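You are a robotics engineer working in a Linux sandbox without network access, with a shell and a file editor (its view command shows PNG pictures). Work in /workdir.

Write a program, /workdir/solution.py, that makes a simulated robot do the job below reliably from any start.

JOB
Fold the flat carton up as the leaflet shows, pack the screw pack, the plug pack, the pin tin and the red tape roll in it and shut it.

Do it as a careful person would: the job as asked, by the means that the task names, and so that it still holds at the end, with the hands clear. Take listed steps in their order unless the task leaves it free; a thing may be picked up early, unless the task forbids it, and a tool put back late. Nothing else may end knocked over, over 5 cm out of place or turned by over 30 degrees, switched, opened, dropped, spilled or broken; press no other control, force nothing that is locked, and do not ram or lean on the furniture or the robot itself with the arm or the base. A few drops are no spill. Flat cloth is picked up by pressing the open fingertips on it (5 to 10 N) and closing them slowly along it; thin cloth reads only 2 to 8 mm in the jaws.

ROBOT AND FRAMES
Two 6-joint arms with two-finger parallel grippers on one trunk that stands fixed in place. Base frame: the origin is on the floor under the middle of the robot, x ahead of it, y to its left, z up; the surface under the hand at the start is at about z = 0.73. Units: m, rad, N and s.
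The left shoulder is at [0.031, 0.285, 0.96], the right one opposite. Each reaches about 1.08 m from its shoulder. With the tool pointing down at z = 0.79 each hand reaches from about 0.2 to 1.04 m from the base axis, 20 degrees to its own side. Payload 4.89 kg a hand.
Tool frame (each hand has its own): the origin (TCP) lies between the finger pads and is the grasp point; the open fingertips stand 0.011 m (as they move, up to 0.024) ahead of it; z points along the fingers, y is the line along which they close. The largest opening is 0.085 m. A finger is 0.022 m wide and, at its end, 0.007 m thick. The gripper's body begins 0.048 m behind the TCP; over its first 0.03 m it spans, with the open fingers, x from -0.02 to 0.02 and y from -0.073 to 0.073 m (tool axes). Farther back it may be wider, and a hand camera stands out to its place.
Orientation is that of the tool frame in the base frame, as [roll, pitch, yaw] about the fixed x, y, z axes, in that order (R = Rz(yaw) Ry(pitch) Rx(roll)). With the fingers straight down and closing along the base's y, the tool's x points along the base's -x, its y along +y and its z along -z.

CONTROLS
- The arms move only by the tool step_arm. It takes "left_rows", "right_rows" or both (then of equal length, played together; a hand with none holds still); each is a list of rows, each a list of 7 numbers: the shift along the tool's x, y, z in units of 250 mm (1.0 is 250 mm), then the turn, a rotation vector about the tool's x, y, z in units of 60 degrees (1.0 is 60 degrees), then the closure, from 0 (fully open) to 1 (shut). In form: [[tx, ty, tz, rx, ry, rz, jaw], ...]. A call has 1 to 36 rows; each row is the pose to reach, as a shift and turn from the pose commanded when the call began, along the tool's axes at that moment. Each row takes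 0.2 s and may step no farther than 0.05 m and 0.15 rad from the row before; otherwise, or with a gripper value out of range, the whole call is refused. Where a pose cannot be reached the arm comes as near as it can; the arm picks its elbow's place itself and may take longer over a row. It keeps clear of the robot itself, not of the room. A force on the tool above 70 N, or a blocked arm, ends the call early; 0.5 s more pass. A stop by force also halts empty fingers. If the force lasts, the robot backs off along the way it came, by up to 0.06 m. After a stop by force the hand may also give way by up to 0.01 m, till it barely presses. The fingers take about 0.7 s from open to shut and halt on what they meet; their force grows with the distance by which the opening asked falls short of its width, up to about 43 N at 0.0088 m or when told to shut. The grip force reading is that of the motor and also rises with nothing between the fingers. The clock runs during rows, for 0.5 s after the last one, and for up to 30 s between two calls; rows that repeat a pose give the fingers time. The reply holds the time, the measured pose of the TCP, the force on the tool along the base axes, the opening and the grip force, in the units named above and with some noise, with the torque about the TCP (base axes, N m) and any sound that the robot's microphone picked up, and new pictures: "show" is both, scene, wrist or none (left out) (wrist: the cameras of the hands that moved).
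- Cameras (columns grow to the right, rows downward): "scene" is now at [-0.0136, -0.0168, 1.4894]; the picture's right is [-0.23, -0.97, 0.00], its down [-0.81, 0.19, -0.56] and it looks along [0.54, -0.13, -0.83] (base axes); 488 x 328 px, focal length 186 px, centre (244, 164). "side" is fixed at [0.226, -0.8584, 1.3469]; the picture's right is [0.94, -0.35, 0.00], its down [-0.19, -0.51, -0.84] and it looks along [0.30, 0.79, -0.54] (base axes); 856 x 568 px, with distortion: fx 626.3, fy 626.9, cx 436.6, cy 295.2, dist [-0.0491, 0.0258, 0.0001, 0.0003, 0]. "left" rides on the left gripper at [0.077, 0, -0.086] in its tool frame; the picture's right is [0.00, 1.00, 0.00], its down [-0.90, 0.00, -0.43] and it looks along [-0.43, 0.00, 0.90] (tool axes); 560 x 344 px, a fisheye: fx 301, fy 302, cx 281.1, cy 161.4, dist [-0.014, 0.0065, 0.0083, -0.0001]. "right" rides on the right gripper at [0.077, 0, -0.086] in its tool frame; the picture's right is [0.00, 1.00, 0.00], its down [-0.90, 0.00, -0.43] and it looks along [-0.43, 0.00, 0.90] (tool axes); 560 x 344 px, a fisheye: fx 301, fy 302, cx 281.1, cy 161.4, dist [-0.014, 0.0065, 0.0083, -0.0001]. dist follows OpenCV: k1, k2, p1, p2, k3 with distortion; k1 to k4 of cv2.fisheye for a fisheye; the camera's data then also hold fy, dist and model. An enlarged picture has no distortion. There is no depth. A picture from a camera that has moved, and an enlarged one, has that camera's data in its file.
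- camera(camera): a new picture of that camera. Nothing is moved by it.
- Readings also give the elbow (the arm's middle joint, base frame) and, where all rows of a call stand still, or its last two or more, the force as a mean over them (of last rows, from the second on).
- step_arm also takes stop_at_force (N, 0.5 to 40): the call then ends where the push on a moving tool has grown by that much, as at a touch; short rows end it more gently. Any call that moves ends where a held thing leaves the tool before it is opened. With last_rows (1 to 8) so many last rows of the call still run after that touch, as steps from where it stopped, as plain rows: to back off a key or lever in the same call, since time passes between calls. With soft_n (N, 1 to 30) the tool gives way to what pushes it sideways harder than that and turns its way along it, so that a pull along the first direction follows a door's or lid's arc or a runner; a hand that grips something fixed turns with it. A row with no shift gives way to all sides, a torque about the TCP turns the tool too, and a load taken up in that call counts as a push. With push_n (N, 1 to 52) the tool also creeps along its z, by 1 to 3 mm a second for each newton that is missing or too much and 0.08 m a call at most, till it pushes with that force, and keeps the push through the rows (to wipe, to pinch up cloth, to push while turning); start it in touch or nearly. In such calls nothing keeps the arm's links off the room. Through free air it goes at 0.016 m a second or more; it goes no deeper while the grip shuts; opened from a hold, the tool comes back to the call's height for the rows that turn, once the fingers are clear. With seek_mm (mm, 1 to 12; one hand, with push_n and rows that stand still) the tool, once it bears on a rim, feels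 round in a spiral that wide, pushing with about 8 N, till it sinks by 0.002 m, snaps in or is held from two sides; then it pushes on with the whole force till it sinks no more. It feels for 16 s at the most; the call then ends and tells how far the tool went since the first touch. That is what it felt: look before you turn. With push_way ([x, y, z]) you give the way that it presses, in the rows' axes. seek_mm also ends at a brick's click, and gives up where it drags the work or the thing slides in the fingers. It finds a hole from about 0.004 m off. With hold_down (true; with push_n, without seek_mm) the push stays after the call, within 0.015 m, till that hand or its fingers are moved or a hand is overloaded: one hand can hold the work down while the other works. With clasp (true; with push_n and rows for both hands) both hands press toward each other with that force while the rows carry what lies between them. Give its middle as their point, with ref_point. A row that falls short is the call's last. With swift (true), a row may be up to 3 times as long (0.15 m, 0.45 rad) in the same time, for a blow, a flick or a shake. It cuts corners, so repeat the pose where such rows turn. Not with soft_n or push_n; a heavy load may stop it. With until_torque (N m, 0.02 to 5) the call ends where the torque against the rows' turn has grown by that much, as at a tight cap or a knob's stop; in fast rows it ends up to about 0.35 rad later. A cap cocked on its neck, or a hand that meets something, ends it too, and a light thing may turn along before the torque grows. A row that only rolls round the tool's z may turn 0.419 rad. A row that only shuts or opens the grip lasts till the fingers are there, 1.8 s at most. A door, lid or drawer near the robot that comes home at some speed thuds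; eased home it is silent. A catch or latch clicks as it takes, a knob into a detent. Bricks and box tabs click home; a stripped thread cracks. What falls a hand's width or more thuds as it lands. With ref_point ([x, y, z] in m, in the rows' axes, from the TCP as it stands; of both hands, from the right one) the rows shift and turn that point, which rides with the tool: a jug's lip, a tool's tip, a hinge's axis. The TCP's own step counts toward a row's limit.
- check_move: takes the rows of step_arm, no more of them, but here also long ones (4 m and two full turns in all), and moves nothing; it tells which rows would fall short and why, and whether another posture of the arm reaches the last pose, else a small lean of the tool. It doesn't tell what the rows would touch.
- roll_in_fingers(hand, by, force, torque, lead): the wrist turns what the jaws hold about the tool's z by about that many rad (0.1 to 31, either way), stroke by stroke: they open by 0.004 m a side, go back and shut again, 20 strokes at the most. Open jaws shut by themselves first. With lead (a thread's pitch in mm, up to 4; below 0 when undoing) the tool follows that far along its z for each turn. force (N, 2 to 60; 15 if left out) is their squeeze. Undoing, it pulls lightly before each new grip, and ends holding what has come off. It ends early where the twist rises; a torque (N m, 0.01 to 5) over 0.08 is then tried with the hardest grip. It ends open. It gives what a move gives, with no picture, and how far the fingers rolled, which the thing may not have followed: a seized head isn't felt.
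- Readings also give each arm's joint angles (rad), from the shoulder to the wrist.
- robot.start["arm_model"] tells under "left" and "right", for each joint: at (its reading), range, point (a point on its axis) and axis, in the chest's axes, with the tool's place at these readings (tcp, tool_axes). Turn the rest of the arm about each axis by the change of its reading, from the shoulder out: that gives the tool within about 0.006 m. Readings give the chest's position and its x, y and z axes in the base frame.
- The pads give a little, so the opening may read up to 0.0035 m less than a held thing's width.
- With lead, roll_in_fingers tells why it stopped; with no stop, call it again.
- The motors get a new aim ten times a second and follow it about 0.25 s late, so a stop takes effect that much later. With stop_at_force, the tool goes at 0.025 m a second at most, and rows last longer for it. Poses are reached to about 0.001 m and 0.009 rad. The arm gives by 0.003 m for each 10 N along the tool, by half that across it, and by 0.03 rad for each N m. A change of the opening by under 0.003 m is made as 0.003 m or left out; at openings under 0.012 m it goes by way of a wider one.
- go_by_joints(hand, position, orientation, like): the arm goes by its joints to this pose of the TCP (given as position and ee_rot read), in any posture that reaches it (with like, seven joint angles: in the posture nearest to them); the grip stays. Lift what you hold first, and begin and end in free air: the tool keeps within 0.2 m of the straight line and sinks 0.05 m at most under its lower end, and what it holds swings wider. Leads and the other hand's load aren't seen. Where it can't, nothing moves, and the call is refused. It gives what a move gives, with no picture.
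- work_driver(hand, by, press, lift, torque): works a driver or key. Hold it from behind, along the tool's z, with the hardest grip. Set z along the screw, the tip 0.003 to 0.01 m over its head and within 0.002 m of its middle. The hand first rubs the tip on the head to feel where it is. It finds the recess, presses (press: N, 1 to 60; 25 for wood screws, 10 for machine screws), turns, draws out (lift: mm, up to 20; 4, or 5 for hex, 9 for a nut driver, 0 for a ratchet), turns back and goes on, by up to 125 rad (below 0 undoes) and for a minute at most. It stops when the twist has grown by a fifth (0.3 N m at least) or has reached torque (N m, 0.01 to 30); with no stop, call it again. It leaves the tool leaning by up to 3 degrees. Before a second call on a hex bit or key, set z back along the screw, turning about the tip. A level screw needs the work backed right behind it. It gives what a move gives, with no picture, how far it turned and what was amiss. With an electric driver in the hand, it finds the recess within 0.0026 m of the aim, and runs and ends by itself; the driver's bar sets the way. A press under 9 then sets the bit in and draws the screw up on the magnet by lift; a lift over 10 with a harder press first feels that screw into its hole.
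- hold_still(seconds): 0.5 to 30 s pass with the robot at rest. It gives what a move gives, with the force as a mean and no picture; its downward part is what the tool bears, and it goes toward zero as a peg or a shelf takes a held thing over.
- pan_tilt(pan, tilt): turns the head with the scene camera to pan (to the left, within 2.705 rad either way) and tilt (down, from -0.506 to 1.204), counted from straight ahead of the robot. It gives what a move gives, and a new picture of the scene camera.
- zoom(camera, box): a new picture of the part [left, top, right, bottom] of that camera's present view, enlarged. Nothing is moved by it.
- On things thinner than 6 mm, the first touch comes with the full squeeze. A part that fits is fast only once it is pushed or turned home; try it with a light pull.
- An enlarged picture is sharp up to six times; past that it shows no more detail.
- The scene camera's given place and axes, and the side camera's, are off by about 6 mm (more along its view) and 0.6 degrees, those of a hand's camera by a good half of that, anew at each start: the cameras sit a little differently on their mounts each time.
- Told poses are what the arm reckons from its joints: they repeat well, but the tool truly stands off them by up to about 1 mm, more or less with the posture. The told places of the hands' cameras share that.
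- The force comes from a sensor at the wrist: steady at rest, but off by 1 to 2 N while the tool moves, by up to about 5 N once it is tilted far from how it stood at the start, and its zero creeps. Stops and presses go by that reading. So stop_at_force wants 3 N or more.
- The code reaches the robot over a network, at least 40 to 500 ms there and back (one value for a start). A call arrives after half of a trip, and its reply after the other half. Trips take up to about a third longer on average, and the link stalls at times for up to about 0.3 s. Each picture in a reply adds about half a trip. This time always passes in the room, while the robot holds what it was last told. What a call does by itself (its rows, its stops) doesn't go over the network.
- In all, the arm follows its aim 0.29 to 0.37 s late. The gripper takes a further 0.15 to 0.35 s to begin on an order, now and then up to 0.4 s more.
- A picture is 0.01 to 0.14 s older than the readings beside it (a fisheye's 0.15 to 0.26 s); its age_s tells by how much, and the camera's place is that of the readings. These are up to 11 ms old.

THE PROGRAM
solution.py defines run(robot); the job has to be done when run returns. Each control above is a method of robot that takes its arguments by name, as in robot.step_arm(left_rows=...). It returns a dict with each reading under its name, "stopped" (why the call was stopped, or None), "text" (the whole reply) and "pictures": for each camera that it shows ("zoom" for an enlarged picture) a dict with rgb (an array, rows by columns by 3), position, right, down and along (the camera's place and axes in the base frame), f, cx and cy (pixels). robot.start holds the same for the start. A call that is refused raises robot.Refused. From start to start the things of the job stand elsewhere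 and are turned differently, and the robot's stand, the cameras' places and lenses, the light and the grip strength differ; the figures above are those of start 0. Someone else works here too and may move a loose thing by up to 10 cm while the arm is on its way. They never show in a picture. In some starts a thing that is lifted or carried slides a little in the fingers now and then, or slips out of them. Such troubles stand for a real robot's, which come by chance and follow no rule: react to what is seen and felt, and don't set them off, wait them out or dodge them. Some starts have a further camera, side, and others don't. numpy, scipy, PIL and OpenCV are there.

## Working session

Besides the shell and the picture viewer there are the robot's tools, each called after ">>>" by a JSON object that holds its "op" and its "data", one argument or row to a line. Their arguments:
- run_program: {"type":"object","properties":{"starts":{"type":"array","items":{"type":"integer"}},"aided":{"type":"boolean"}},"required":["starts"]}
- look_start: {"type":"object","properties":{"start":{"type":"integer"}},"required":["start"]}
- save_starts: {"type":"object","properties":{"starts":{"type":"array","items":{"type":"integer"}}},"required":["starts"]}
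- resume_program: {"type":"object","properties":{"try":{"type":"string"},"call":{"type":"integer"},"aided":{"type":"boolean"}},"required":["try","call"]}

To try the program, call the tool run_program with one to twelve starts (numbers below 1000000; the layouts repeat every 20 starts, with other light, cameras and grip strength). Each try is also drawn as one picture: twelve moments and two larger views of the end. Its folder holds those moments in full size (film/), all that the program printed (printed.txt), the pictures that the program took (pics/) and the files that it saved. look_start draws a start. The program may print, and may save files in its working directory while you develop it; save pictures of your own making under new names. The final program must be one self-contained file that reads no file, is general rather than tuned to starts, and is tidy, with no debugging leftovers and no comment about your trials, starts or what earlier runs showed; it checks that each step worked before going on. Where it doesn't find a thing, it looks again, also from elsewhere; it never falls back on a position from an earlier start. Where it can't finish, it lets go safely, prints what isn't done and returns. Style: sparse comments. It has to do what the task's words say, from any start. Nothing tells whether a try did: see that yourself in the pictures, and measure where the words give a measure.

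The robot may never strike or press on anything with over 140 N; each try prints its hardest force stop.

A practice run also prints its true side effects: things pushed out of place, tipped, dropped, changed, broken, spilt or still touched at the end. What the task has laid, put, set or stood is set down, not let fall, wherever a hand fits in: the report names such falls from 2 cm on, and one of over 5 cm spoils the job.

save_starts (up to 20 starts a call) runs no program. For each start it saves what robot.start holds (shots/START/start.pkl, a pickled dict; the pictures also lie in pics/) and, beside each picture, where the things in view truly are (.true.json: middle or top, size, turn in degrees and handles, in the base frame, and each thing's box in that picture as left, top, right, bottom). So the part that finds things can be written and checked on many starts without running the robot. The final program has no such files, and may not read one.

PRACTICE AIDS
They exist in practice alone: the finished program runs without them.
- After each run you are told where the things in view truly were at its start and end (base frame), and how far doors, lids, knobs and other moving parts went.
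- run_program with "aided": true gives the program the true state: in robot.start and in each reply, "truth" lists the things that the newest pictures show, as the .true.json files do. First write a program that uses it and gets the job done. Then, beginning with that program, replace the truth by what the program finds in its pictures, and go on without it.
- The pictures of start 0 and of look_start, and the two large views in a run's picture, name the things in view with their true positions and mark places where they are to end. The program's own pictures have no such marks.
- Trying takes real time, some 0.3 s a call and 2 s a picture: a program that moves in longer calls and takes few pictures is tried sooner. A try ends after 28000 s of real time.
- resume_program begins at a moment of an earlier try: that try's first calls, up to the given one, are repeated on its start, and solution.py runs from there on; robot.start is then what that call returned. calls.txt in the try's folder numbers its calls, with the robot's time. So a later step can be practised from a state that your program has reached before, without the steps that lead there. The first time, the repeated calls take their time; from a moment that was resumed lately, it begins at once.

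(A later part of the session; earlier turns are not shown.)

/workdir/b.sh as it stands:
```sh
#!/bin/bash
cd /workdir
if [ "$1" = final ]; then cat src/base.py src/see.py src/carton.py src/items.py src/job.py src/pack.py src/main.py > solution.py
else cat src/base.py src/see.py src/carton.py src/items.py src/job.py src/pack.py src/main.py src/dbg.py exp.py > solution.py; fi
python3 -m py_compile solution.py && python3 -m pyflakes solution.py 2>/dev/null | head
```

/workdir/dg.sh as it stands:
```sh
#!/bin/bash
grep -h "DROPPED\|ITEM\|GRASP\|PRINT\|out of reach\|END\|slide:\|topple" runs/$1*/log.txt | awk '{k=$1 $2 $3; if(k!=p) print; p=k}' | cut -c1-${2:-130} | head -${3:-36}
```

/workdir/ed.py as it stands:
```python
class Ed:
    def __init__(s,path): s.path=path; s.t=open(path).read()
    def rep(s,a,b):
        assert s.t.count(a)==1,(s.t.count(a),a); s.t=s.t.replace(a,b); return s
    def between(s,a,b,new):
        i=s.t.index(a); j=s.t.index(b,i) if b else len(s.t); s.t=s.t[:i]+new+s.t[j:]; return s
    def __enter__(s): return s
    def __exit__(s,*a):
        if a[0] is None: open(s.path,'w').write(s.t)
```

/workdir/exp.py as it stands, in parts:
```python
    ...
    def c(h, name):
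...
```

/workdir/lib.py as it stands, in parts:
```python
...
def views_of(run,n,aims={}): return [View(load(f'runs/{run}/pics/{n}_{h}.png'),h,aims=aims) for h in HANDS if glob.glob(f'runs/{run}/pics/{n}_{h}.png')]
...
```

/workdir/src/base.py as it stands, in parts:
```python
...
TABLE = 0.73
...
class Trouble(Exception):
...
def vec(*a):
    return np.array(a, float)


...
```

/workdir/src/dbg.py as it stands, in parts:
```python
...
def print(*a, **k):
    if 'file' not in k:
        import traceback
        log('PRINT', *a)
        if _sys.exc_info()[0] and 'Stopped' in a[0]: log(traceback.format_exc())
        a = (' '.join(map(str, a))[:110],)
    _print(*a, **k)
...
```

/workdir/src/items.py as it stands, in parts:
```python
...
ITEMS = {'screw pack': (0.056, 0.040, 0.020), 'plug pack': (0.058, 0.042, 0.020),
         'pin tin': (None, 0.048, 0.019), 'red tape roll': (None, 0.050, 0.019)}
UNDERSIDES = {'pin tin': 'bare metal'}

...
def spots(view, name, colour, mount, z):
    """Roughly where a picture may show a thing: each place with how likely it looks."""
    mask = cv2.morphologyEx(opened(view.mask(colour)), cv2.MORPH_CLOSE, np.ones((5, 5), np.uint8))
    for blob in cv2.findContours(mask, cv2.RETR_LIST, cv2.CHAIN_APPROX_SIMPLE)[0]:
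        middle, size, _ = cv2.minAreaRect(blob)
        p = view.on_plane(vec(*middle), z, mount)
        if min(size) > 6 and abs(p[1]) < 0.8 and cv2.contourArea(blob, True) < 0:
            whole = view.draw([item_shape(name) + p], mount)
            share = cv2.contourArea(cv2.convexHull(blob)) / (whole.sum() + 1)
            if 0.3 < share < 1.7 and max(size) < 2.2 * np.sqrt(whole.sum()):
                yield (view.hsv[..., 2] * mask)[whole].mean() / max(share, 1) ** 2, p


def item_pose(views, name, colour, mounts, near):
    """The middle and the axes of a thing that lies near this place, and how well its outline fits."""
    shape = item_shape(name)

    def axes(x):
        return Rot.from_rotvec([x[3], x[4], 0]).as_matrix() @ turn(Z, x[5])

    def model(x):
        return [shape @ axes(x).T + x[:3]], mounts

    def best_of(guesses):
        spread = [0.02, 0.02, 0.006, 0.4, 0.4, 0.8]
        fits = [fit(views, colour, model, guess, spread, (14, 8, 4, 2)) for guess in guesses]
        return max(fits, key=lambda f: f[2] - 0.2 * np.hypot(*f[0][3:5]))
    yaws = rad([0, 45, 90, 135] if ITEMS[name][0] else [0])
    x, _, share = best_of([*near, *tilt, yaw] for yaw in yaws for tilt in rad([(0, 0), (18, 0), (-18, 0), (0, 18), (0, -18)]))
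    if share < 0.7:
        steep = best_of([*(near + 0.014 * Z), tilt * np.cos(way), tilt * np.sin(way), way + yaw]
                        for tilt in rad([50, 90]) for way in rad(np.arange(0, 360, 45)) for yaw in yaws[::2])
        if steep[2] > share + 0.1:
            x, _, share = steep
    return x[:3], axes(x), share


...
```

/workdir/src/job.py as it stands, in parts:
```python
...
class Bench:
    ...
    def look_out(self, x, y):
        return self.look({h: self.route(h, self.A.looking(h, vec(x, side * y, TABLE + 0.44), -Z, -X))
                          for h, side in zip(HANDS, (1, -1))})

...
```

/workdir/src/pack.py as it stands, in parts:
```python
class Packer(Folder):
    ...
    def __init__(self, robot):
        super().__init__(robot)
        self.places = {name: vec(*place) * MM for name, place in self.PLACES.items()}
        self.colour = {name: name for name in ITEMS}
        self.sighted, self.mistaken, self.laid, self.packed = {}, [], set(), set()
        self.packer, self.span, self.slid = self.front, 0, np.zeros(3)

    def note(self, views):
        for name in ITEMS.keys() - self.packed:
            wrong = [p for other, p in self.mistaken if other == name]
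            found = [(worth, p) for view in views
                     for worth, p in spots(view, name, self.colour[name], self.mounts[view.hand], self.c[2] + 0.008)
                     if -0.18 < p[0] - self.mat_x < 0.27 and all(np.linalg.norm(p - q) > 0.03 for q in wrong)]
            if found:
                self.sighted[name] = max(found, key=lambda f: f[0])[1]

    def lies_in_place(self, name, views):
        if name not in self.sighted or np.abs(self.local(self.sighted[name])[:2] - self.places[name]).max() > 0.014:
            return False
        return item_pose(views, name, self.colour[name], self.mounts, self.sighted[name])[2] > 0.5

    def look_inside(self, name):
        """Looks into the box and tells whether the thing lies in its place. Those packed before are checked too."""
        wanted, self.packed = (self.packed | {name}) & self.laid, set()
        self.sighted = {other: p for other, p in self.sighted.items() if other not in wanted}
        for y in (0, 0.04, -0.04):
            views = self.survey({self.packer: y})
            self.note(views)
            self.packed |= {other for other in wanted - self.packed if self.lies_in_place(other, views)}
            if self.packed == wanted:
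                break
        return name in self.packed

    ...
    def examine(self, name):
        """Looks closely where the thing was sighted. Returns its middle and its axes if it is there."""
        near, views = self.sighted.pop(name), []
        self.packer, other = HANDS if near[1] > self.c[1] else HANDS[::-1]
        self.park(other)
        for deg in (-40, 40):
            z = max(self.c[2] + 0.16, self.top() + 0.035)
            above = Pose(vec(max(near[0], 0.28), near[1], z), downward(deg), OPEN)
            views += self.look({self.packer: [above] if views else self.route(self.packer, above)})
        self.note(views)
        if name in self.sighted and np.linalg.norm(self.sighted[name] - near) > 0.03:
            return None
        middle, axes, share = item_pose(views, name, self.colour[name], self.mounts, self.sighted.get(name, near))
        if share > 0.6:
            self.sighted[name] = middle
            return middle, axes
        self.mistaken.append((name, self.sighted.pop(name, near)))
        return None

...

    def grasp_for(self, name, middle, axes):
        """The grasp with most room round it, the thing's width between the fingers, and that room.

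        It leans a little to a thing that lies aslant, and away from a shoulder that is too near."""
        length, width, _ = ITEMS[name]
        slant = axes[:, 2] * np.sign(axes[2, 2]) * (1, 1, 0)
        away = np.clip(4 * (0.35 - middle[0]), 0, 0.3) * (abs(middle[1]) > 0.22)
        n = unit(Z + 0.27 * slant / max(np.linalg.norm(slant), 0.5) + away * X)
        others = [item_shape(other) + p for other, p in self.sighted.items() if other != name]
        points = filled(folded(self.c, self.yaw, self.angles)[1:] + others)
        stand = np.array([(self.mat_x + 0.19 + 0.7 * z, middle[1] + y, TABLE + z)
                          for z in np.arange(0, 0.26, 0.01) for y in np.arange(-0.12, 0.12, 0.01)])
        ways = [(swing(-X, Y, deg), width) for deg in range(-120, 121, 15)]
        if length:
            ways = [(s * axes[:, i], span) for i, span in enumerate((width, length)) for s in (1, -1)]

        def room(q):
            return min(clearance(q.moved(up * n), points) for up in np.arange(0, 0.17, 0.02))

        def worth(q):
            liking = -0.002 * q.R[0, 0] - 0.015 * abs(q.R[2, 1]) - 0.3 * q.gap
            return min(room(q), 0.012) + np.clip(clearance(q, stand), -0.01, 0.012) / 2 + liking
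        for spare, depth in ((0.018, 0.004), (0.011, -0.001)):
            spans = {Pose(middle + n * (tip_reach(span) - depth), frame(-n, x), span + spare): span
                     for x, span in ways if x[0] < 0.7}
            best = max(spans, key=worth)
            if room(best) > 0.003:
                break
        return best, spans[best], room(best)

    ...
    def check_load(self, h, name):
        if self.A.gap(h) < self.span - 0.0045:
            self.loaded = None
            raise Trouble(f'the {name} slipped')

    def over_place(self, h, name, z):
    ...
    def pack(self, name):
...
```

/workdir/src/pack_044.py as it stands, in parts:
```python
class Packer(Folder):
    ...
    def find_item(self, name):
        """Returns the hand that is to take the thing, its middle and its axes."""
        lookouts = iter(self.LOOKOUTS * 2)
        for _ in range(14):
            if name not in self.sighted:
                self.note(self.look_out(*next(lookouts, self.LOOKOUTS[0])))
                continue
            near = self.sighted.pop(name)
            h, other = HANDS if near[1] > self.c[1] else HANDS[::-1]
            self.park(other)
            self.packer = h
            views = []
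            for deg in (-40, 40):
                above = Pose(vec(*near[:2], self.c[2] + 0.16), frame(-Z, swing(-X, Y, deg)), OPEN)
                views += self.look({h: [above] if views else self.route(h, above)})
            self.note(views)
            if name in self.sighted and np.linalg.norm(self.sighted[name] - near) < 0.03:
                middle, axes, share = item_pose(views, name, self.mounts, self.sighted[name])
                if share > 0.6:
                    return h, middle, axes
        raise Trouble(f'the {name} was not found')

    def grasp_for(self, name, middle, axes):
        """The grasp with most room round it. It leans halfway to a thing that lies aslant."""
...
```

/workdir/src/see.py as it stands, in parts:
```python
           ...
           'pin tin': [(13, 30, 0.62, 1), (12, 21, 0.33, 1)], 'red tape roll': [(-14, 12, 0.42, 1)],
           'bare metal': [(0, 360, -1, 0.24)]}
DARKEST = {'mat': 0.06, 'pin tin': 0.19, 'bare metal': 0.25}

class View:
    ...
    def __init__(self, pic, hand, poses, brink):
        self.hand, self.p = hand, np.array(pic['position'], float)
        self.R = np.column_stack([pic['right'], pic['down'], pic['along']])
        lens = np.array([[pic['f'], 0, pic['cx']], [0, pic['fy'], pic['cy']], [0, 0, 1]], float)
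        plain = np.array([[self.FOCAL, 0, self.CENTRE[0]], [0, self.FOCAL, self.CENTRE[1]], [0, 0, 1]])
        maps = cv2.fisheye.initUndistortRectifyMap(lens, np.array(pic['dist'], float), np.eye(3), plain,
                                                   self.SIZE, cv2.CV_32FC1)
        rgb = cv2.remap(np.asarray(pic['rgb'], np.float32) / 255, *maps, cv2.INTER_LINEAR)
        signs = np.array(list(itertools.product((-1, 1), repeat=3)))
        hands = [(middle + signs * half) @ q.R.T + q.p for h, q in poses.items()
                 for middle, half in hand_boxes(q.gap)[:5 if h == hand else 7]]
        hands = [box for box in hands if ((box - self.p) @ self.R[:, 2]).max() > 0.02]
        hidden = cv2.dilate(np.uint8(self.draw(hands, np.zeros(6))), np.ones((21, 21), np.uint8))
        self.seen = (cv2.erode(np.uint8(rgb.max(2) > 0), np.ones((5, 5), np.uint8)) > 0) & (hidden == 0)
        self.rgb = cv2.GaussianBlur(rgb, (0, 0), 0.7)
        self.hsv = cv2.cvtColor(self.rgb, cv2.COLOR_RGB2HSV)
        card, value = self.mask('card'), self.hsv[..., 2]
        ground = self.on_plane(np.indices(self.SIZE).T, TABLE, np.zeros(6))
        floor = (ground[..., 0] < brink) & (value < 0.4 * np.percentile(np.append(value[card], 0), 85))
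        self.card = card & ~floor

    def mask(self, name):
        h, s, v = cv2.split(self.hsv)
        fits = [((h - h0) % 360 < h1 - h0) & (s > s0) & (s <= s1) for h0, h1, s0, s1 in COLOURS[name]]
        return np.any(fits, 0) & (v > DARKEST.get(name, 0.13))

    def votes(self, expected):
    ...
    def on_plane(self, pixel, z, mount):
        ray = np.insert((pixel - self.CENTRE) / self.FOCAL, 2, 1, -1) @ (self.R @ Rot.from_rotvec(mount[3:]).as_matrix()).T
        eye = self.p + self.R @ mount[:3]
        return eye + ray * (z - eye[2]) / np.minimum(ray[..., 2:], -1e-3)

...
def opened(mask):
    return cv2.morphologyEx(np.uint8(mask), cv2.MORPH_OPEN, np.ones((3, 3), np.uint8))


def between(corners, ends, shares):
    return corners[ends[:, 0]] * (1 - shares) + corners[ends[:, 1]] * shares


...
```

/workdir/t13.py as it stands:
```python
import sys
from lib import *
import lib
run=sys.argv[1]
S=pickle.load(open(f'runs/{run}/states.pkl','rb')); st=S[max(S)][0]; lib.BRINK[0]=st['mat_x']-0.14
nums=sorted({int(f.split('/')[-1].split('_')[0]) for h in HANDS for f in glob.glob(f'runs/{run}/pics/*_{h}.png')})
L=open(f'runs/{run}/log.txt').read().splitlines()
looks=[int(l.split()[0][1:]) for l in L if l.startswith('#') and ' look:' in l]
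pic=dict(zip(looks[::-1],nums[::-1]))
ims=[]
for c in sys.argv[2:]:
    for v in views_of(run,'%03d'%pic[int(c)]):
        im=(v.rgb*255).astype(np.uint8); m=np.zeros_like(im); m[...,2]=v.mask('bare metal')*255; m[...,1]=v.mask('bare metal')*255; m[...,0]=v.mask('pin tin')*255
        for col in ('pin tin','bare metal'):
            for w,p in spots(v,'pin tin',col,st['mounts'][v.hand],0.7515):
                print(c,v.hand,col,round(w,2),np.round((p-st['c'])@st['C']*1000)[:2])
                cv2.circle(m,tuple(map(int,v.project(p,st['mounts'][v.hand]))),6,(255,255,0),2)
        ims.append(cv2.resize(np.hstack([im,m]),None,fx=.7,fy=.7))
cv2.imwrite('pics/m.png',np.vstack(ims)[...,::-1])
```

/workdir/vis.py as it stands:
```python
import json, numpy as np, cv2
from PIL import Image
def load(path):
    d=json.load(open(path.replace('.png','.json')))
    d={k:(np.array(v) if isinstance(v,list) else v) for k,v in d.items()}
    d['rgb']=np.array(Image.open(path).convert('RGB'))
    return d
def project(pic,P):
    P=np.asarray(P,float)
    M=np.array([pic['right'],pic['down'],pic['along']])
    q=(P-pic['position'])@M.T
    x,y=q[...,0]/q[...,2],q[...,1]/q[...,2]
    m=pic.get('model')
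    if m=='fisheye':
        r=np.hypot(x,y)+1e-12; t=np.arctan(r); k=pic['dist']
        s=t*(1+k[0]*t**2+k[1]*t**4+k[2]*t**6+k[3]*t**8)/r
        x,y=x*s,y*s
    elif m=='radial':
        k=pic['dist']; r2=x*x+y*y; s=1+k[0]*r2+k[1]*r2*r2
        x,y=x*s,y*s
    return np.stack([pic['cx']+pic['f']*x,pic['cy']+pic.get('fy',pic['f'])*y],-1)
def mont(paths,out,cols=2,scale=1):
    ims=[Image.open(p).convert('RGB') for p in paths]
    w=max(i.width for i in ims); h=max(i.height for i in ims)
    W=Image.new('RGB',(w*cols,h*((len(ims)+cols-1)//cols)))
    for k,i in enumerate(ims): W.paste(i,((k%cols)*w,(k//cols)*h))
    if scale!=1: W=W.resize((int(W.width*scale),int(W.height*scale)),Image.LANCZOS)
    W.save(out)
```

View /workdir/pics/m.png

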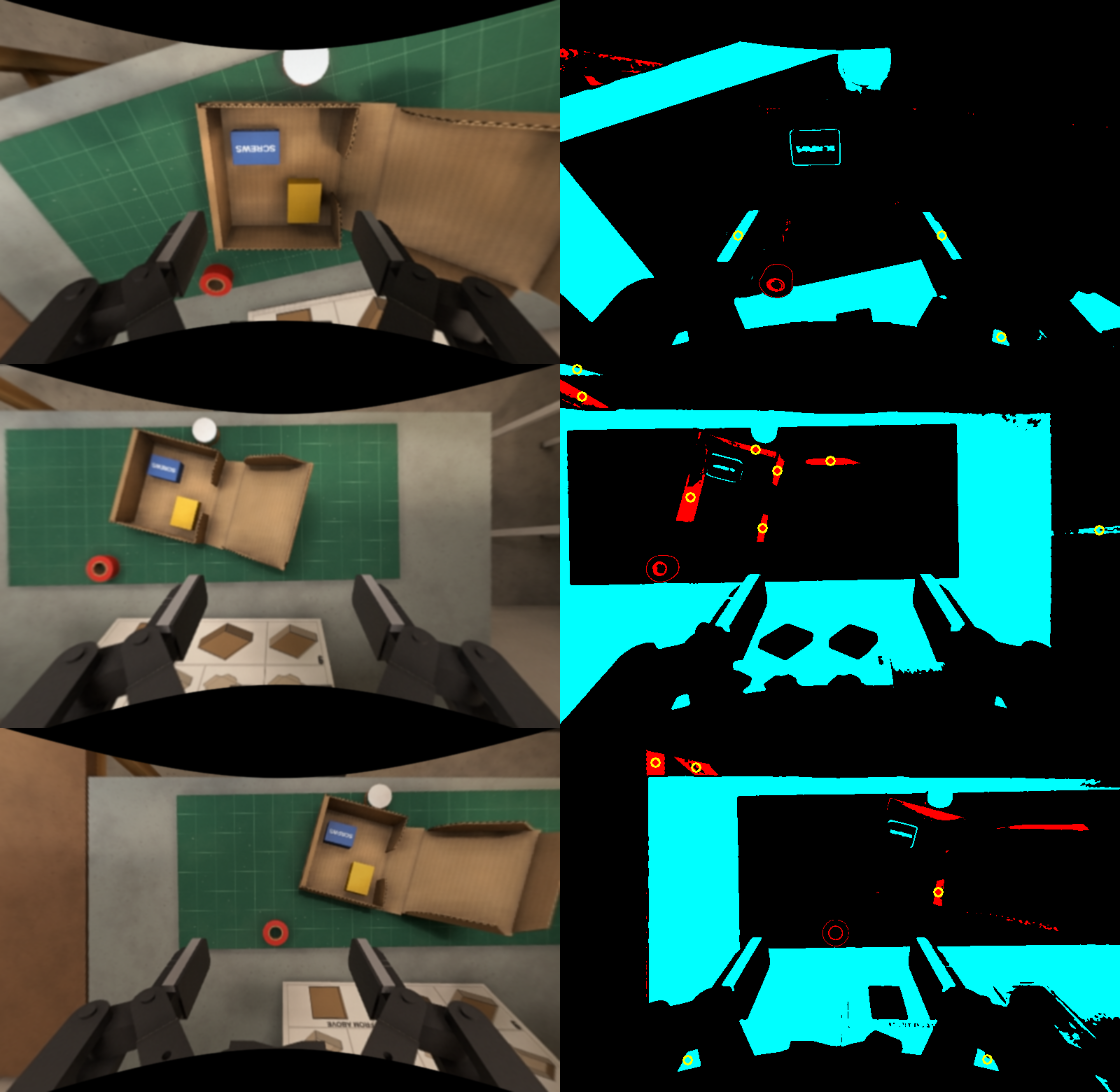

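```bash
cd /workdir && python3 - <<'EOF'
from ed import Ed
with Ed('src/base.py' if 'DARKEST' in open('src/base.py').read() else 'src/see.py') as e:
    e.rep("""           'bare metal': [(0, 360, -1, 0.24)]}
DARKEST = {'mat': 0.06, 'pin tin': 0.19, 'bare metal': 0.25}""","""           'metal': [(0, 360, -1, 0.24)], 'bright metal': [(0, 360, -1, 0.24)]}
DARKEST = {'mat': 0.06, 'pin tin': 0.19, 'metal': 0.25}""")
    e.rep("""        return np.any(fits, 0) & (v > DARKEST.get(name, 0.13))
""","""        darkest = DARKEST.get(name, 0.13)
        if name == 'bright metal':  # brighter than the grey table
            darkest = 1.25 * np.median(np.append(v[self.mask('metal') & self.seen], 0.4))
        return np.any(fits, 0) & (v > darkest)
""")
with Ed('src/items.py') as e:
    e.rep("UNDERSIDES = {'pin tin': 'bare metal'}","UNDERSIDES = {'pin tin': ['bright metal', 'metal']}")
    e.rep("opened(view.mask(colour))","opened(view.mask(colour) & view.seen)")
with Ed('src/pack.py') as e:
    e.rep("self.sighted, self.mistaken, self.laid, self.packed = {}, [], set(), set()","""self.sighted, self.mistaken = {}, []
        self.fallen, self.laid, self.packed = set(), set(), set()""")
    e.between("    def note(self","    def lies_in_place",'''    def note(self, views):
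        """Keeps the likeliest place of each thing in these pictures. One that has fallen may lie upside down."""
        for name in ITEMS.keys() - self.packed:
            wrong = [p for other, p in self.mistaken if other == name] + [self.sighted[other] for other in self.packed]
            colours = [name] + (UNDERSIDES.get(name, []) if name in self.fallen else [])
            found = [(worth * (1 if colour == name else 0.6), p, colour) for view in views for colour in colours
                     for worth, p in spots(view, name, colour, self.mounts[view.hand], self.c[2] + 0.008)
                     if -0.18 < p[0] - self.mat_x < 0.27 and all(np.linalg.norm(p - q) > 0.025 for q in wrong)]
            if found:
                _, self.sighted[name], self.colour[name] = max(found, key=lambda f: f[0])

''')
    e.between("        if name in self.sighted and np.linalg.norm(self.sighted[name] - near) > 0.03:","    def grasp_for",'''        if np.linalg.norm(self.sighted.setdefault(name, near) - near) < 0.03:
            near = self.sighted.pop(name)
            middle, axes, share = item_pose(views, name, self.colour[name], self.mounts, near)
            if share > 0.6:
                self.sighted[name] = middle
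                return middle, axes
        self.mistaken.append((name, near))
        return None

    def find_item(self, name):
        for _ in range(2):
            self.mistaken = []
            for lookout in (None, *self.LOOKOUTS):
                if lookout:
                    self.note(self.look_out(*lookout))
                for _ in range(3):
                    if name in self.sighted and (found := self.examine(name)):
                        return found
            self.fallen.add(name)
        raise Trouble(f'the {name} was not found')

''')
    e.rep("""            self.loaded = None
            raise Trouble(f'the {name} slipped')""","""            self.loaded = None
            self.fallen.add(name)
            raise Trouble(f'the {name} slipped')""")
EOF
sed -i "s/'bare metal'/'bright metal'/g" t13.py; python3 t13.py 061_start102 515 569 609 | grep metal; grep -n "bare metal" src/{base,see,carton,items,job,pack,main}.py; sed -n '/def examine/,/def find_item/p' src/pack.py
```

```text
515 left bright metal 0.61 [-123.   28.]
569 left bright metal 0.75 [-133.   22.]
569 right bright metal 0.64 [-134.   28.]
    def examine(self, name):
        """Looks closely where the thing was sighted. Returns its middle and its axes if it is there."""
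        near, views = self.sighted.pop(name), []
        self.packer, other = HANDS if near[1] > self.c[1] else HANDS[::-1]
        self.park(other)
        for deg in (-40, 40):
            z = max(self.c[2] + 0.16, self.top() + 0.035)
            above = Pose(vec(max(near[0], 0.28), near[1], z), downward(deg), OPEN)
            views += self.look({self.packer: [above] if views else self.route(self.packer, above)})
        self.note(views)
        if np.linalg.norm(self.sighted.setdefault(name, near) - near) < 0.03:
            near = self.sighted.pop(name)
            middle, axes, share = item_pose(views, name, self.colour[name], self.mounts, near)
            if share > 0.6:
                self.sighted[name] = middle
                return middle, axes
        self.mistaken.append((name, near))
        return None

    def find_item(self, name):
```

```bash
cd /workdir && python3 - <<'EOF'
from ed import Ed
with Ed('src/pack.py') as e:
    e.rep("wanted, self.packed = (self.packed | {name}) & self.laid, set()","wanted, self.packed, self.mistaken = (self.packed | {name}) & self.laid, set(), []")
EOF
sed "s/DROPS/{'pin tin': (-90, 30, 80), 'red tape roll': (40, 95, 100)}/" body_drop.txt | python3 res.py 055_start102 167; bash b.sh
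```

```text
t 472 pic 206
['166 469.8 s step_arm\n', '167 472.3 s step_arm\n', '168 476.8 s step_arm\n']
```

>>> {"op": "resume_program", "data": {
  "try": "055_start102",
  "call": 167,
  "aided": true
}}

```text
start 102: the program ran to its end; ended at 2318 s after 519 calls; force stops 0; side effects: fx pins was dropped, not set down; pin tin was let fall 6 cm into its place; picture: runs/062_start102/film.png
truly, at the start (base frame, m): flat carton middle [0.423, -0.034, 0.743], turned -14.0 degrees; screw pack middle [0.49, 0.412, 0.752], turned 10.0 degrees; flat carton inside top [0.424, -0.033, 0.745], turned -14.0 degrees; plug pack middle [0.37, 0.332, 0.752], turned 11.0 degrees; pin tin middle [0.424, -0.284, 0.751], turned -162.0 degrees; red tape roll middle [0.579, -0.179, 0.751], turned 10.0 degrees; flat carton right front ear middle [0.505, -0.164, 0.743], turned to -0.0 degrees (shut 90.0, open 0.0); flat carton right side middle [0.531, -0.062, 0.743], turned to 0.0 degrees (shut 90.0, open 0.0); flat carton front wall middle [0.397, -0.135, 0.743], turned to -0.0 degrees (shut 90.0, open 0.0); flat carton wall top middle [0.39, -0.163, 0.743], turned to -0.0 degrees (shut 90.0, open 0.0); flat carton inner wall middle [0.383, -0.19, 0.743], turned to 0.0 degrees (shut 90.0, open 0.0); flat carton right back ear middle [0.557, 0.038, 0.743], turned to 0.0 degrees (shut 90.0, open 0.0); flat carton board middle [0.451, 0.017, 0.736], turned -89.0 degrees; flat carton lid flap middle [0.498, 0.254, 0.743], turned to 0.0 degrees (shut 90.0, open 0.0); flat carton left front ear middle [0.289, -0.108, 0.743], turned to -0.0 degrees (shut 90.0, open 0.0); flat carton back wall middle [0.449, 0.067, 0.743], turned to -0.0 degrees (shut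 90.0, open 0.0)
truly, at the end (base frame, m): flat carton middle [0.424, -0.033, 0.743], turned -14.0 degrees; screw pack middle [0.382, -0.052, 0.755], turned -104.0 degrees; flat carton inside top [0.424, -0.031, 0.745], turned -14.0 degrees; plug pack middle [0.467, -0.013, 0.755], turned -104.0 degrees; pin tin middle [0.295, 0.027, 0.751], turned -116.0 degrees; red tape roll middle [0.579, -0.179, 0.751], turned 10.0 degrees; flat carton lid flap middle [0.483, 0.198, 0.88], turned to 53.2 degrees (shut 90.0, open 0.0); flat carton left lid wing middle [0.39, 0.153, 0.83], turned to 98.2 degrees (shut 90.0, open 0.0); flat carton lid middle [0.469, 0.143, 0.813], turned to 10.3 degrees (shut 90.0, open 0.0); flat carton right lid wing middle [0.543, 0.114, 0.83], turned to 98.7 degrees (shut 90.0, open 0.0); flat carton wall top middle [0.405, -0.107, 0.793], turned to 90.7 degrees (shut 90.0, open 0.0); flat carton back wall middle [0.449, 0.065, 0.755], turned to 28.2 degrees (shut 90.0, open 0.0); flat carton left back ear middle [0.386, 0.053, 0.768], turned to 93.3 degrees (shut 90.0, open 0.0); flat carton front wall middle [0.404, -0.11, 0.769], turned to 89.4 degrees (shut 90.0, open 0.0); flat carton inner wall middle [0.406, -0.103, 0.769], turned to 88.4 degrees (shut 90.0, open 0.0); flat carton right back ear middle [0.498, 0.024, 0.768], turned to 94.7 degrees (shut 90.0, open 0.0)
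truly, parts that move: flat carton right front ear turns from 90 (shut) to 0 (open) degrees: -0 at the start, -0 to 89.6 on the way, 89.6 at the end; flat carton right side turns from 90 (shut) to 0 (open) degrees: 0 at the start, 0 to 91.1 on the way, 91.1 at the end; flat carton front wall turns from 90 (shut) to 0 (open) degrees: -0 at the start, -0 to 89.4 on the way, 89.4 at the end; flat carton wall top turns from 90 (shut) to 0 (open) degrees: -0 at the start, -0 to 90.8 on the way, 90.7 at the end; flat carton inner wall turns from 90 (shut) to 0 (open) degrees: 0 at the start, 0 to 88.4 on the way, 88.4 at the end; flat carton right back ear turns from 90 (shut) to 0 (open) degrees: 0 at the start, 0 to 94.7 on the way, 94.7 at the end; flat carton lid flap turns from 90 (shut) to 0 (open) degrees: 0 at the start, 0 to 53.2 on the way, 53.2 at the end; flat carton left front ear turns from 90 (shut) to 0 (open) degrees: -0 at the start, -0 to 89.6 on the way, 89.6 at the end
Trying again: the pin tin slipped
Trying again: the pin tin was not found
Trying again: the pin tin was not found
Trying again: the pin tin was not found
Trying again: the pin tin was not found
Trying again: the pin tin was not found
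Trying again: the pin tin was not found
Stopped it did not work in several tries
```

```bash
cd /workdir && bash dg.sh 062 130 60 | grep -v "topple:110[0-9]*<\|touch" | tail -n +5
```

```text
   ITEM pin tin right [ 0.511 -0.291  0.753] tilt 1 share 0.99 (array([-0.5, -0.4, -1.7]), 0)
   GRASP room=67 yaw=-0 gap=66
DROPPED pin tin scre=[-36, -28, 12],0 plug=[37, 30, 12],0 pin =[-105, 29, 23],88 red =[186, -103, 8],0
PRINT Trying again: the pin tin slipped
   ITEM pin tin left [0.33  0.02  0.759] tilt 86 share 0.86 (array([-1.4,  0.5,  6.8]), 88)
#222 t=661 topple:1110<pack:1204 | B tip=[-110.2, 30.1, 66.8] F=[0, 0, -1] gap=0.0
#224 t=667 topple:1112<pack:1204 | B tip=[-143.8, 29.8, 44.6] F=[1, 0, -4] gap=0.0
#225 t=668 topple:1113<pack:1204 | B tip=[-144.3, 30.2, 102.6] F=[0, 0, 0] gap=0.0
PRINT Trying again: the pin tin was not found
PRINT Stopped it did not work in several tries
END true-est=(0.2,0.1,0.1) fr=89 to=91 in=88 ba=28 li=10 fl=53 s+=91 fe+=90 be+=95 w+=99 s-=91 fe-=90 be-=93 w-=98 scre=[-36, -29,
```

```bash
cd /workdir && awk '/topple:1113/{n++} n>=1' runs/062_start102/log.txt | grep "look:" | head -26 | awk '{print $1,$3,$6,$7}' | sed 's/look:[0-9]*<//g; s/:[0-9]*//; s/tip=//; s/\.[0-9]//g' | tr '\n' ';' | cut -c1-900; echo; python3 t13.py 062_start102 231 232
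```

```text
#226 look_over [-28, 0,;#228 examine [-127, 28,;#229 examine [-127, 28,;#231 examine [200, 7,;#232 examine [200, 7,;#234 examine [46, -81,;#235 examine [47, -80,;#236 look_out [70, 227,;#238 examine [-105, 164,;#239 examine [-105, 164,;#241 examine [75, -79,;#242 examine [74, -79,;#244 examine [-189, 423,;#245 examine [-189, 423,;#246 look_out [195, 391,;#248 examine [56, 60,;#249 examine [55, 61,;#250 look_out [-66, 367,;#252 examine [-54, 63,;#253 examine [-54, 63,;#255 examine [228, 221,;#256 examine [228, 222,;#258 examine [-34, 697,;#259 examine [-34, 697,;#260 look_out [251, 252,;#261 look_out [55, 543,;

231 right pin tin 0.11 [ 39. 331.]
231 right pin tin 0.15 [-101.   63.]
231 right bright metal 0.23 [ 593. -168.]
232 right pin tin 0.17 [ 47. -81.]
232 right bright metal 0.5 [467. -77.]
```

```bash
cd /workdir && python3 t13.py 062_start102 228 229 236
```

```text
229 left bright metal 0.25 [196.  12.]
236 left pin tin 0.08 [58. 68.]
236 left pin tin 0.12 [ 36. -85.]
236 left pin tin 0.09 [-105.  164.]
236 left pin tin 0.08 [-60.  69.]
236 left bright metal 0.72 [-142.   22.]
236 right pin tin 0.19 [ -64. -463.]
236 right pin tin 0.21 [ -55. -541.]
236 right bright metal 0.66 [-144.   28.]
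```

View /workdir/pics/m.png

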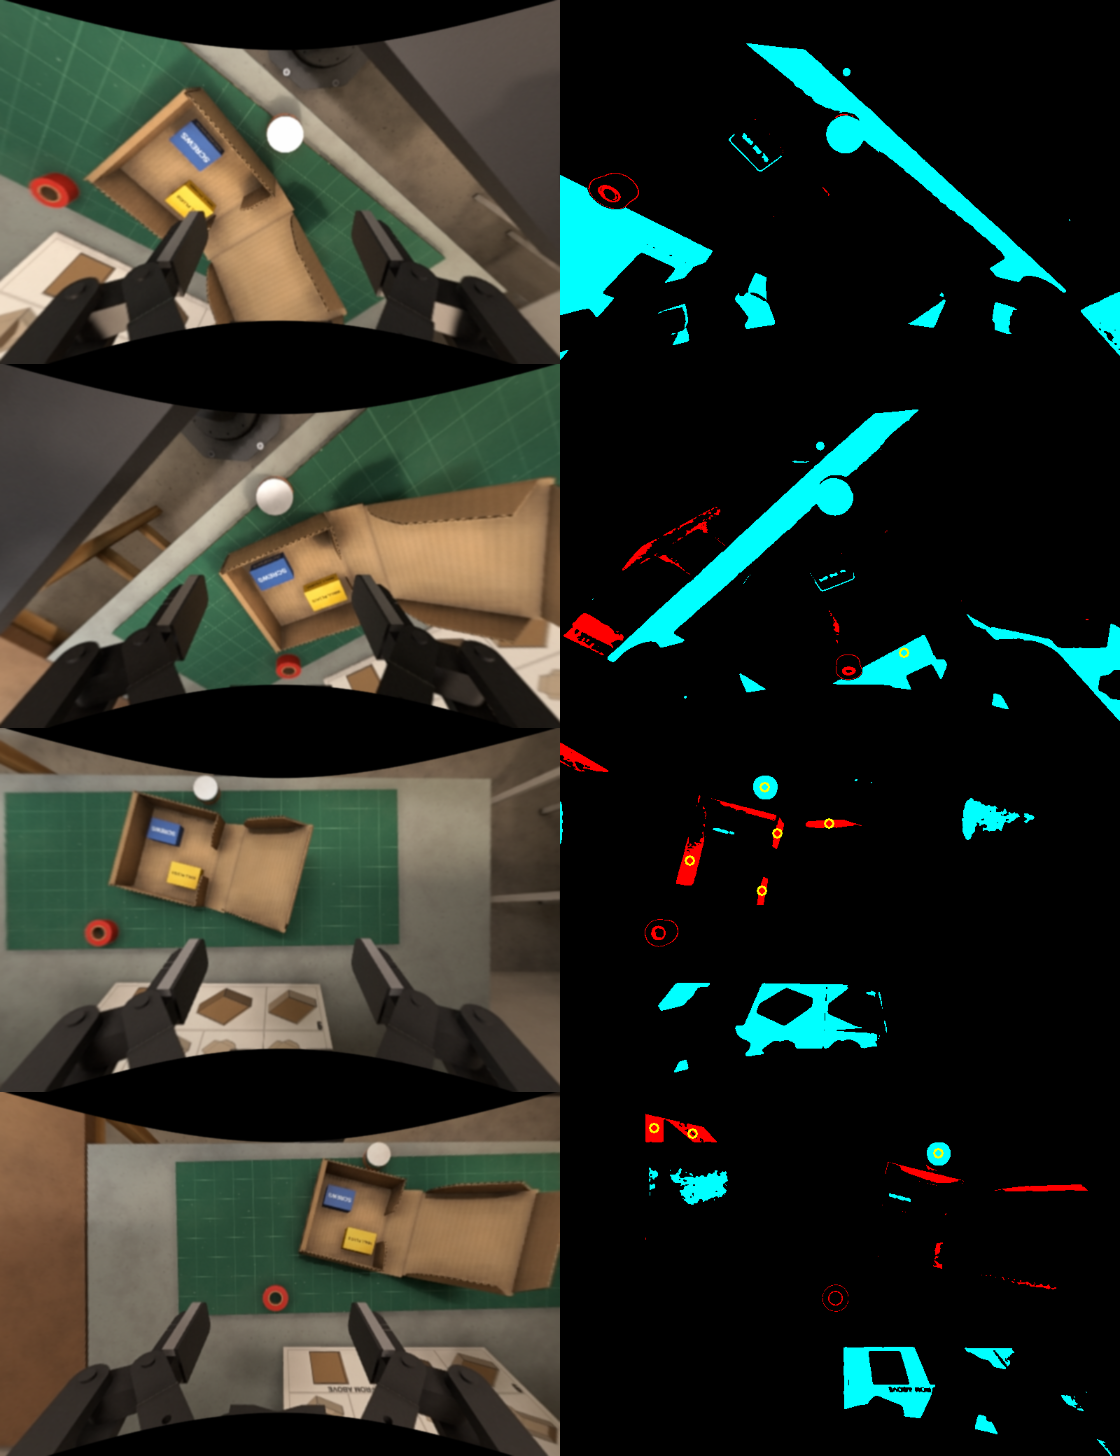

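```bash
cd /workdir && python3 - <<'EOF'
from ed import Ed
with Ed('src/base.py' if 'DARKEST' in open('src/base.py').read() else 'src/see.py') as e:
    e.rep("v[self.mask('metal') & self.seen]","v[self.mask('metal') & self.seen & ~self.beyond]")
    e.rep("""        ground = self.on_plane(np.indices(self.SIZE).T, TABLE, np.zeros(6))
        floor = (ground[..., 0] < brink) & (value""","""        self.beyond = self.on_plane(np.indices(self.SIZE).T, TABLE, np.zeros(6))[..., 0] < brink
        floor = self.beyond & (value""")
with Ed('src/pack.py') as e:
    e.rep("near, views = self.sighted.pop(name), []","near, colour, views = self.sighted.pop(name), self.colour[name], []")
    e.between("        if np.linalg.norm(self.sighted.setdefault","        self.mistaken.append","""        if name in self.sighted and np.linalg.norm(self.sighted[name] - near) < 0.03:
            near, colour = self.sighted.pop(name), self.colour[name]
        middle, axes, share = item_pose(views, name, colour, self.mounts, near)
        if share > 0.6:
            self.sighted[name], self.colour[name] = middle, colour
            return middle, axes
""")
EOF
cat >> t13.py <<'EOF'
if len(sys.argv)==4:
    V=[v for c in sys.argv[2:] for v in views_of(run,'%03d'%pic[int(c)])]
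    for col in ('bright metal','metal'): m,a,s=item_pose(V,'pin tin',col,st['mounts'],vec(.3,.027,.7515)); print(col,m,np.degrees(np.arccos(a[2,2])),s)
EOF
python3 t13.py 062_start102 228 229; python3 t13.py 062_start102 226 236 246 250 | grep metal; grep -n "ITEM pin\|slipped" runs/044_start8/log.txt | cut -c1-150
```

```text
228 left bright metal 0.9 [-138.   28.]
228 left bright metal 0.28 [-150.  -57.]
bright metal [0.29461224 0.02809797 0.75371283] 23.66153753905267 0.6144578313253012
metal [0.29505459 0.02660588 0.75547263] 5.477184315990656 0.8061224489795918
226 left bright metal 0.43 [  22. -352.]
226 left bright metal 0.37 [ -71. -297.]
226 left bright metal 0.37 [-127.   28.]
236 left bright metal 0.11 [223. 332.]
236 left bright metal 0.25 [-203.  216.]
236 left bright metal 0.73 [-142.   22.]
236 right bright metal 0.66 [-144.   28.]
250 right bright metal 0.42 [-144.   31.]
218:   ITEM pin tin right [ 0.814 -0.297  0.751] tilt 3 share 0.97 (array([-0.4,  0.4,  0.3]), 0)
224:PRINT Trying again: the pin tin slipped
239:   ITEM pin tin right [ 0.81  -0.303  0.75 ] tilt 3 share 0.96 (array([-0.7, -0.3,  0.5]), 0)
256:   ITEM pin tin right [ 0.743 -0.251  0.751] tilt 2 share 0.87 (array([-0.5,  0.2,  0.2]), 0)
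262:PRINT Trying again: the pin tin slipped
```

```bash
cd /workdir && python3 - <<'EOF'
from ed import Ed
with Ed('src/items.py') as e:
    e.rep("def item_pose(views, name, colour, mounts, near):","def item_pose(views, name, colour, mounts, near, fallen=False):")
    e.rep("    if share < 0.7:\n","    if fallen and share < 0.7:\n")
with Ed('src/pack.py') as e:
    e.rep('''    def note(self, views):
        """Keeps the likeliest place of each thing in these pictures. One that has fallen may lie upside down."""
''','''    def colours(self, name):
        """A thing that has fallen may lie upside down."""
        return [name] + (UNDERSIDES.get(name, []) if name in self.fallen else [])

    def note(self, views):
        """Keeps the likeliest place of each thing in these pictures."""
''')
    e.rep("            colours = [name] + (UNDERSIDES.get(name, []) if name in self.fallen else [])\n","")
    e.rep("for view in views for colour in colours","for view in views for colour in self.colours(name)")
    e.rep("near, colour, views = self.sighted.pop(name), self.colour[name], []","near, views = self.sighted.pop(name), []")
    e.between("            near, colour = self.sighted.pop","        self.mistaken.append","""            near = self.sighted.pop(name)
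        fits = [(*item_pose(views, name, colour, self.mounts, near, name in self.fallen), colour)
                for colour in self.colours(name)]
        middle, axes, share, colour = max(fits, key=lambda f: f[2])
        if share > 0.6:
            self.sighted[name], self.colour[name] = middle, colour
            return middle, axes
""")
EOF
sed "s/DROPS/{'pin tin': (-90, 30, 80), 'red tape roll': (40, 95, 100)}/" body_drop.txt | python3 res.py 055_start102 167; bash b.sh
```

```text
t 472 pic 206
['166 469.8 s step_arm\n', '167 472.3 s step_arm\n', '168 476.8 s step_arm\n']
```

>>> {"op": "resume_program", "data": {
  "try": "055_start102",
  "call": 167,
  "aided": true
}}

```text
start 102: the program ran to its end; ended at 1035 s after 221 calls; force stops 2, the hardest at 79 N; side effects: none; picture: runs/063_start102/film.png
truly, at the start (base frame, m): flat carton middle [0.423, -0.034, 0.743], turned -14.0 degrees; screw pack middle [0.49, 0.412, 0.752], turned 10.0 degrees; flat carton inside top [0.424, -0.033, 0.745], turned -14.0 degrees; plug pack middle [0.37, 0.332, 0.752], turned 11.0 degrees; pin tin middle [0.424, -0.284, 0.751], turned -162.0 degrees; red tape roll middle [0.579, -0.179, 0.751], turned 10.0 degrees; flat carton right front ear middle [0.505, -0.164, 0.743], turned to -0.0 degrees (shut 90.0, open 0.0); flat carton right side middle [0.531, -0.062, 0.743], turned to 0.0 degrees (shut 90.0, open 0.0); flat carton front wall middle [0.397, -0.135, 0.743], turned to -0.0 degrees (shut 90.0, open 0.0); flat carton wall top middle [0.39, -0.163, 0.743], turned to -0.0 degrees (shut 90.0, open 0.0); flat carton inner wall middle [0.383, -0.19, 0.743], turned to 0.0 degrees (shut 90.0, open 0.0); flat carton right back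 ear middle [0.557, 0.038, 0.743], turned to 0.0 degrees (shut 90.0, open 0.0); flat carton board middle [0.451, 0.017, 0.736], turned -89.0 degrees; flat carton lid flap middle [0.498, 0.254, 0.743], turned to 0.0 degrees (shut 90.0, open 0.0); flat carton left front ear middle [0.289, -0.108, 0.743], turned to -0.0 degrees (shut 90.0, open 0.0); flat carton back wall middle [0.449, 0.067, 0.743], turned to -0.0 degrees (shut 90.0, open 0.0)
truly, at the end (base frame, m): flat carton middle [0.424, -0.033, 0.743], turned -14.0 degrees; screw pack middle [0.382, -0.053, 0.755], turned -103.0 degrees; flat carton inside top [0.424, -0.031, 0.745], turned -14.0 degrees; plug pack middle [0.467, -0.014, 0.755], turned -103.0 degrees; pin tin middle [0.402, 0.005, 0.754], turned 156.0 degrees; flat carton wall top middle [0.406, -0.107, 0.794], turned to 88.2 degrees (shut 90.0, open 0.0); flat carton left back ear middle [0.385, 0.055, 0.768], turned to 89.5 degrees (shut 90.0, open 0.0); flat carton back wall middle [0.443, 0.045, 0.769], turned to 87.6 degrees (shut 90.0, open 0.0); flat carton front wall middle [0.405, -0.11, 0.769], turned to 89.4 degrees (shut 90.0, open 0.0); flat carton inner wall middle [0.407, -0.103, 0.769], turned to 91.0 degrees (shut 90.0, open 0.0); flat carton lid flap middle [0.408, -0.099, 0.767], turned to 85.1 degrees (shut 90.0, open 0.0); flat carton right back ear middle [0.499, 0.027, 0.768], turned to 89.5 degrees (shut 90.0, open 0.0); flat carton board middle [0.451, 0.017, 0.736], turned -89.0 degrees; flat carton lid middle [0.426, -0.026, 0.791], turned to 94.6 degrees (shut 90.0, open 0.0); flat carton right side middle [0.508, -0.053, 0.769], turned to 90.2 degrees (shut 90.0, open 0.0); flat carton left lid wing middle [0.348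, -0.01, 0.771], turned to 97.3 degrees (shut 90.0, open 0.0)
truly, parts that move: flat carton right front ear turns from 90 (shut) to 0 (open) degrees: -0 at the start, -0 to 90 on the way, 89.6 at the end; flat carton right side turns from 90 (shut) to 0 (open) degrees: 0 at the start, 0 to 91.1 on the way, 90.2 at the end; flat carton front wall turns from 90 (shut) to 0 (open) degrees: -0 at the start, -0 to 90.5 on the way, 89.4 at the end; flat carton wall top turns from 90 (shut) to 0 (open) degrees: -0 at the start, -0 to 90.9 on the way, 88.2 at the end; flat carton inner wall turns from 90 (shut) to 0 (open) degrees: 0 at the start, 0 to 91.4 on the way, 91 at the end; flat carton right back ear turns from 90 (shut) to 0 (open) degrees: 0 at the start, 0 to 95.1 on the way, 89.5 at the end; flat carton lid flap turns from 90 (shut) to 0 (open) degrees: 0 at the start, 0 to 99.9 on the way, 85.1 at the end; flat carton left front ear turns from 90 (shut) to 0 (open) degrees: -0 at the start, -0 to 90 on the way, 89.6 at the end
Trying again: the pin tin slipped
Trying again: the red tape roll slipped
Trying again: out of reach, approached as far as the arm can: row 1 (row 1: the arm would meet the other arm;
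```

```bash
cd /workdir && bash dg.sh 063 130 60 | grep -v "topple:11[0-9]*<\|touch" | tail -n +5
```

```text
   ITEM pin tin right [ 0.511 -0.291  0.752] tilt 3 share 0.95 (array([-0.8, -0.2, -1.4]), 0)
   GRASP room=67 yaw=-0 gap=66
DROPPED pin tin scre=[-36, -28, 12],0 plug=[38, 31, 12],0 pin =[-133, 30, 8],180 red =[186, -103, 8],0
PRINT Trying again: the pin tin slipped
   ITEM pin tin left [0.302 0.028 0.755] tilt 5 share 0.85 (array([ 0.4, -0.1, -4. ]), 180)
   GRASP room=32 yaw=15 gap=66
   ITEM red tape roll right [ 0.581 -0.179  0.752] tilt 5 share 1.00 (array([-1.8,  0.3, -0.7]), 0)
   GRASP room=46 yaw=0 gap=68
DROPPED red tape roll scre=[-36, -28, 12],0 plug=[38, 31, 12],0 pin =[-29, 32, 11],180 red =[9, 92, 20],157
PRINT Trying again: the red tape roll slipped
   ITEM red tape roll left [0.456 0.052 0.76 ] tilt 6 share 0.92 (array([-0.7,  1.1,  2.6]), 157)
   GRASP room=2 yaw=75 gap=61
#247 t=753 park:1033<slide:1100 | B tip=[-63.7, 354.9, 257.2] F=[0, 0, 0] gap=85.0
#248 t=757 hold_front:845<slide:1101 | F tip=[-0.2, -76.3, 59.9] F=[0, 1, 0] gap=35.3
#250 t=762 hold_front:848<slide:1101 | F tip=[0.9, -75.3, 20.2] F=[1, 0, 0] gap=9.5
#251 t=763 slide:1102<pack:1218 | F tip=[-29.1, -75.4, 20.2] F=[0, 0, 0] gap=9.5
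#253 t=767 let_go_front:854<slide:1105 | F tip=[0.3, -75.1, 101.4] F=[1, 0, 1] gap=30.4
#257 t=773 look:583<look_over:604 | B tip=[-28.0, 10.3, 201.6] F=[2, -30, -10] gap=82.1 ERR=45mm,3d oF=[-1, 29, 11] CLEAR=-31 STOP
#269 t=790 park:1033<examine:1039 | F tip=[1.2, -80.1, 108.9] F=[-3, 30, 16] gap=66.5 ERR=322mm,15d oF=[3, -30, -14] CLEAR=-21 STO
   ITEM red tape roll left [0.427 0.059 0.76 ] tilt 11 share 0.94 (array([-1.2,  0.6,  2.8]), 158)
   GRASP room=-0 yaw=-30 gap=61
#273 t=800 park:1033<slide:1100 | B tip=[-34.9, 362.3, 256.3] F=[0, 0, 0] gap=85.0 stops so far: 1, the hardest at 70 N
#274 t=803 hold_front:845<slide:1101 | F tip=[1.4, -75.2, 61.4] F=[1, 0, 0] gap=35.0 ERR=3mm,2d stops so far: 1, the hardest at 70
#276 t=808 hold_front:848<slide:1101 | F tip=[0.1, -75.5, 19.3] F=[0, 1, 0] gap=9.5 stops so far: 1, the hardest at 70 N
#277 t=809 slide:1102<pack:1218 | F tip=[-30.0, -75.8, 19.3] F=[2, 0, -2] gap=9.5 stops so far: 1, the hardest at 70 N
#279 t=813 let_go_front:854<slide:1105 | F tip=[-0.7, -76.4, 100.5] F=[1, 0, 1] gap=30.4 stops so far: 1, the hardest at 70 N
#282 t=818 look:583<look_over:604 | B tip=[-27.8, 8.2, 199.3] F=[1, -32, -10] gap=81.7 ERR=42mm,3d oF=[-1, 31, 10] CLEAR=-31 STOP 
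#294 t=835 park:1033<examine:1039 | F tip=[-1.1, -80.7, 103.5] F=[-1, 31, 10] gap=66.5 ERR=333mm,14d oF=[2, -32, -10] CLEAR=-20 ST
   ITEM red tape roll left [0.397 0.066 0.76 ] tilt 17 share 0.92 (array([-1.1,  0.8,  2.6]), 158)
   GRASP room=4 yaw=59 gap=61
#312 t=871 carry:1185<c:1471 | B tip=[19.3, 32.6, 187.7] F=[0, -8, -1] gap=50.9 ERR=124mm,54d oF=[1, 8, 1] CLEAR=-33 STOP out of r
PRINT Trying again: out of reach, approached as far as the arm can: row 1 (row 1: the arm would meet the other arm; short by 0.007
#325 t=887 withdraw:578<attempt:1233 | B tip=[19.4, 31.3, 211.3] F=[1, 0, 0] gap=64.2 ERR=95mm,0d STOP out of reach, approached as
#337 t=904 look:583<look_over:604 | B tip=[15.2, 25.4, 230.2] F=[-2, -9, -33] gap=84.4 ERR=87mm,30d oF=[3, 8, 32] CLEAR=-36 STOP o
   ITEM red tape roll left [ 0.389 -0.003  0.768] tilt 10 share 0.71 (array([-0.6,  1.6,  6.1]), 180)
   GRASP room=12 yaw=-0 gap=68
#353 t=959 park:1033<slide:1100 | B tip=[-5.1, 369.7, 256.2] F=[0, 0, 0] gap=84.7 stops so far: 2, the hardest at 79 N
#354 t=963 hold_front:845<slide:1101 | F tip=[-0.4, -75.1, 59.2] F=[1, 0, 0] gap=35.7 stops so far: 2, the hardest at 79 N
#356 t=968 hold_front:848<slide:1101 | F tip=[0.3, -76.5, 20.2] F=[2, 1, -2] gap=9.5 stops so far: 2, the hardest at 79 N
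#357 t=970 slide:1102<all_packed:1300 | F tip=[60.1, -76.4, 20.0] F=[2, 0, -2] gap=9.5 stops so far: 2, the hardest at 79 N
#359 t=974 let_go_front:854<slide:1105 | F tip=[-0.1, -76.0, 101.3] F=[1, 0, 1] gap=30.4 stops so far: 2, the hardest at 79 N
END true-est=(-0.4,0.4,-0.6) fr=89 to=88 in=91 ba=88 li=95 fl=85 s+=90 fe+=90 be+=90 w+=98 s-=91 fe-=90 be-=90 w-=97 scre=[-37, -2
```

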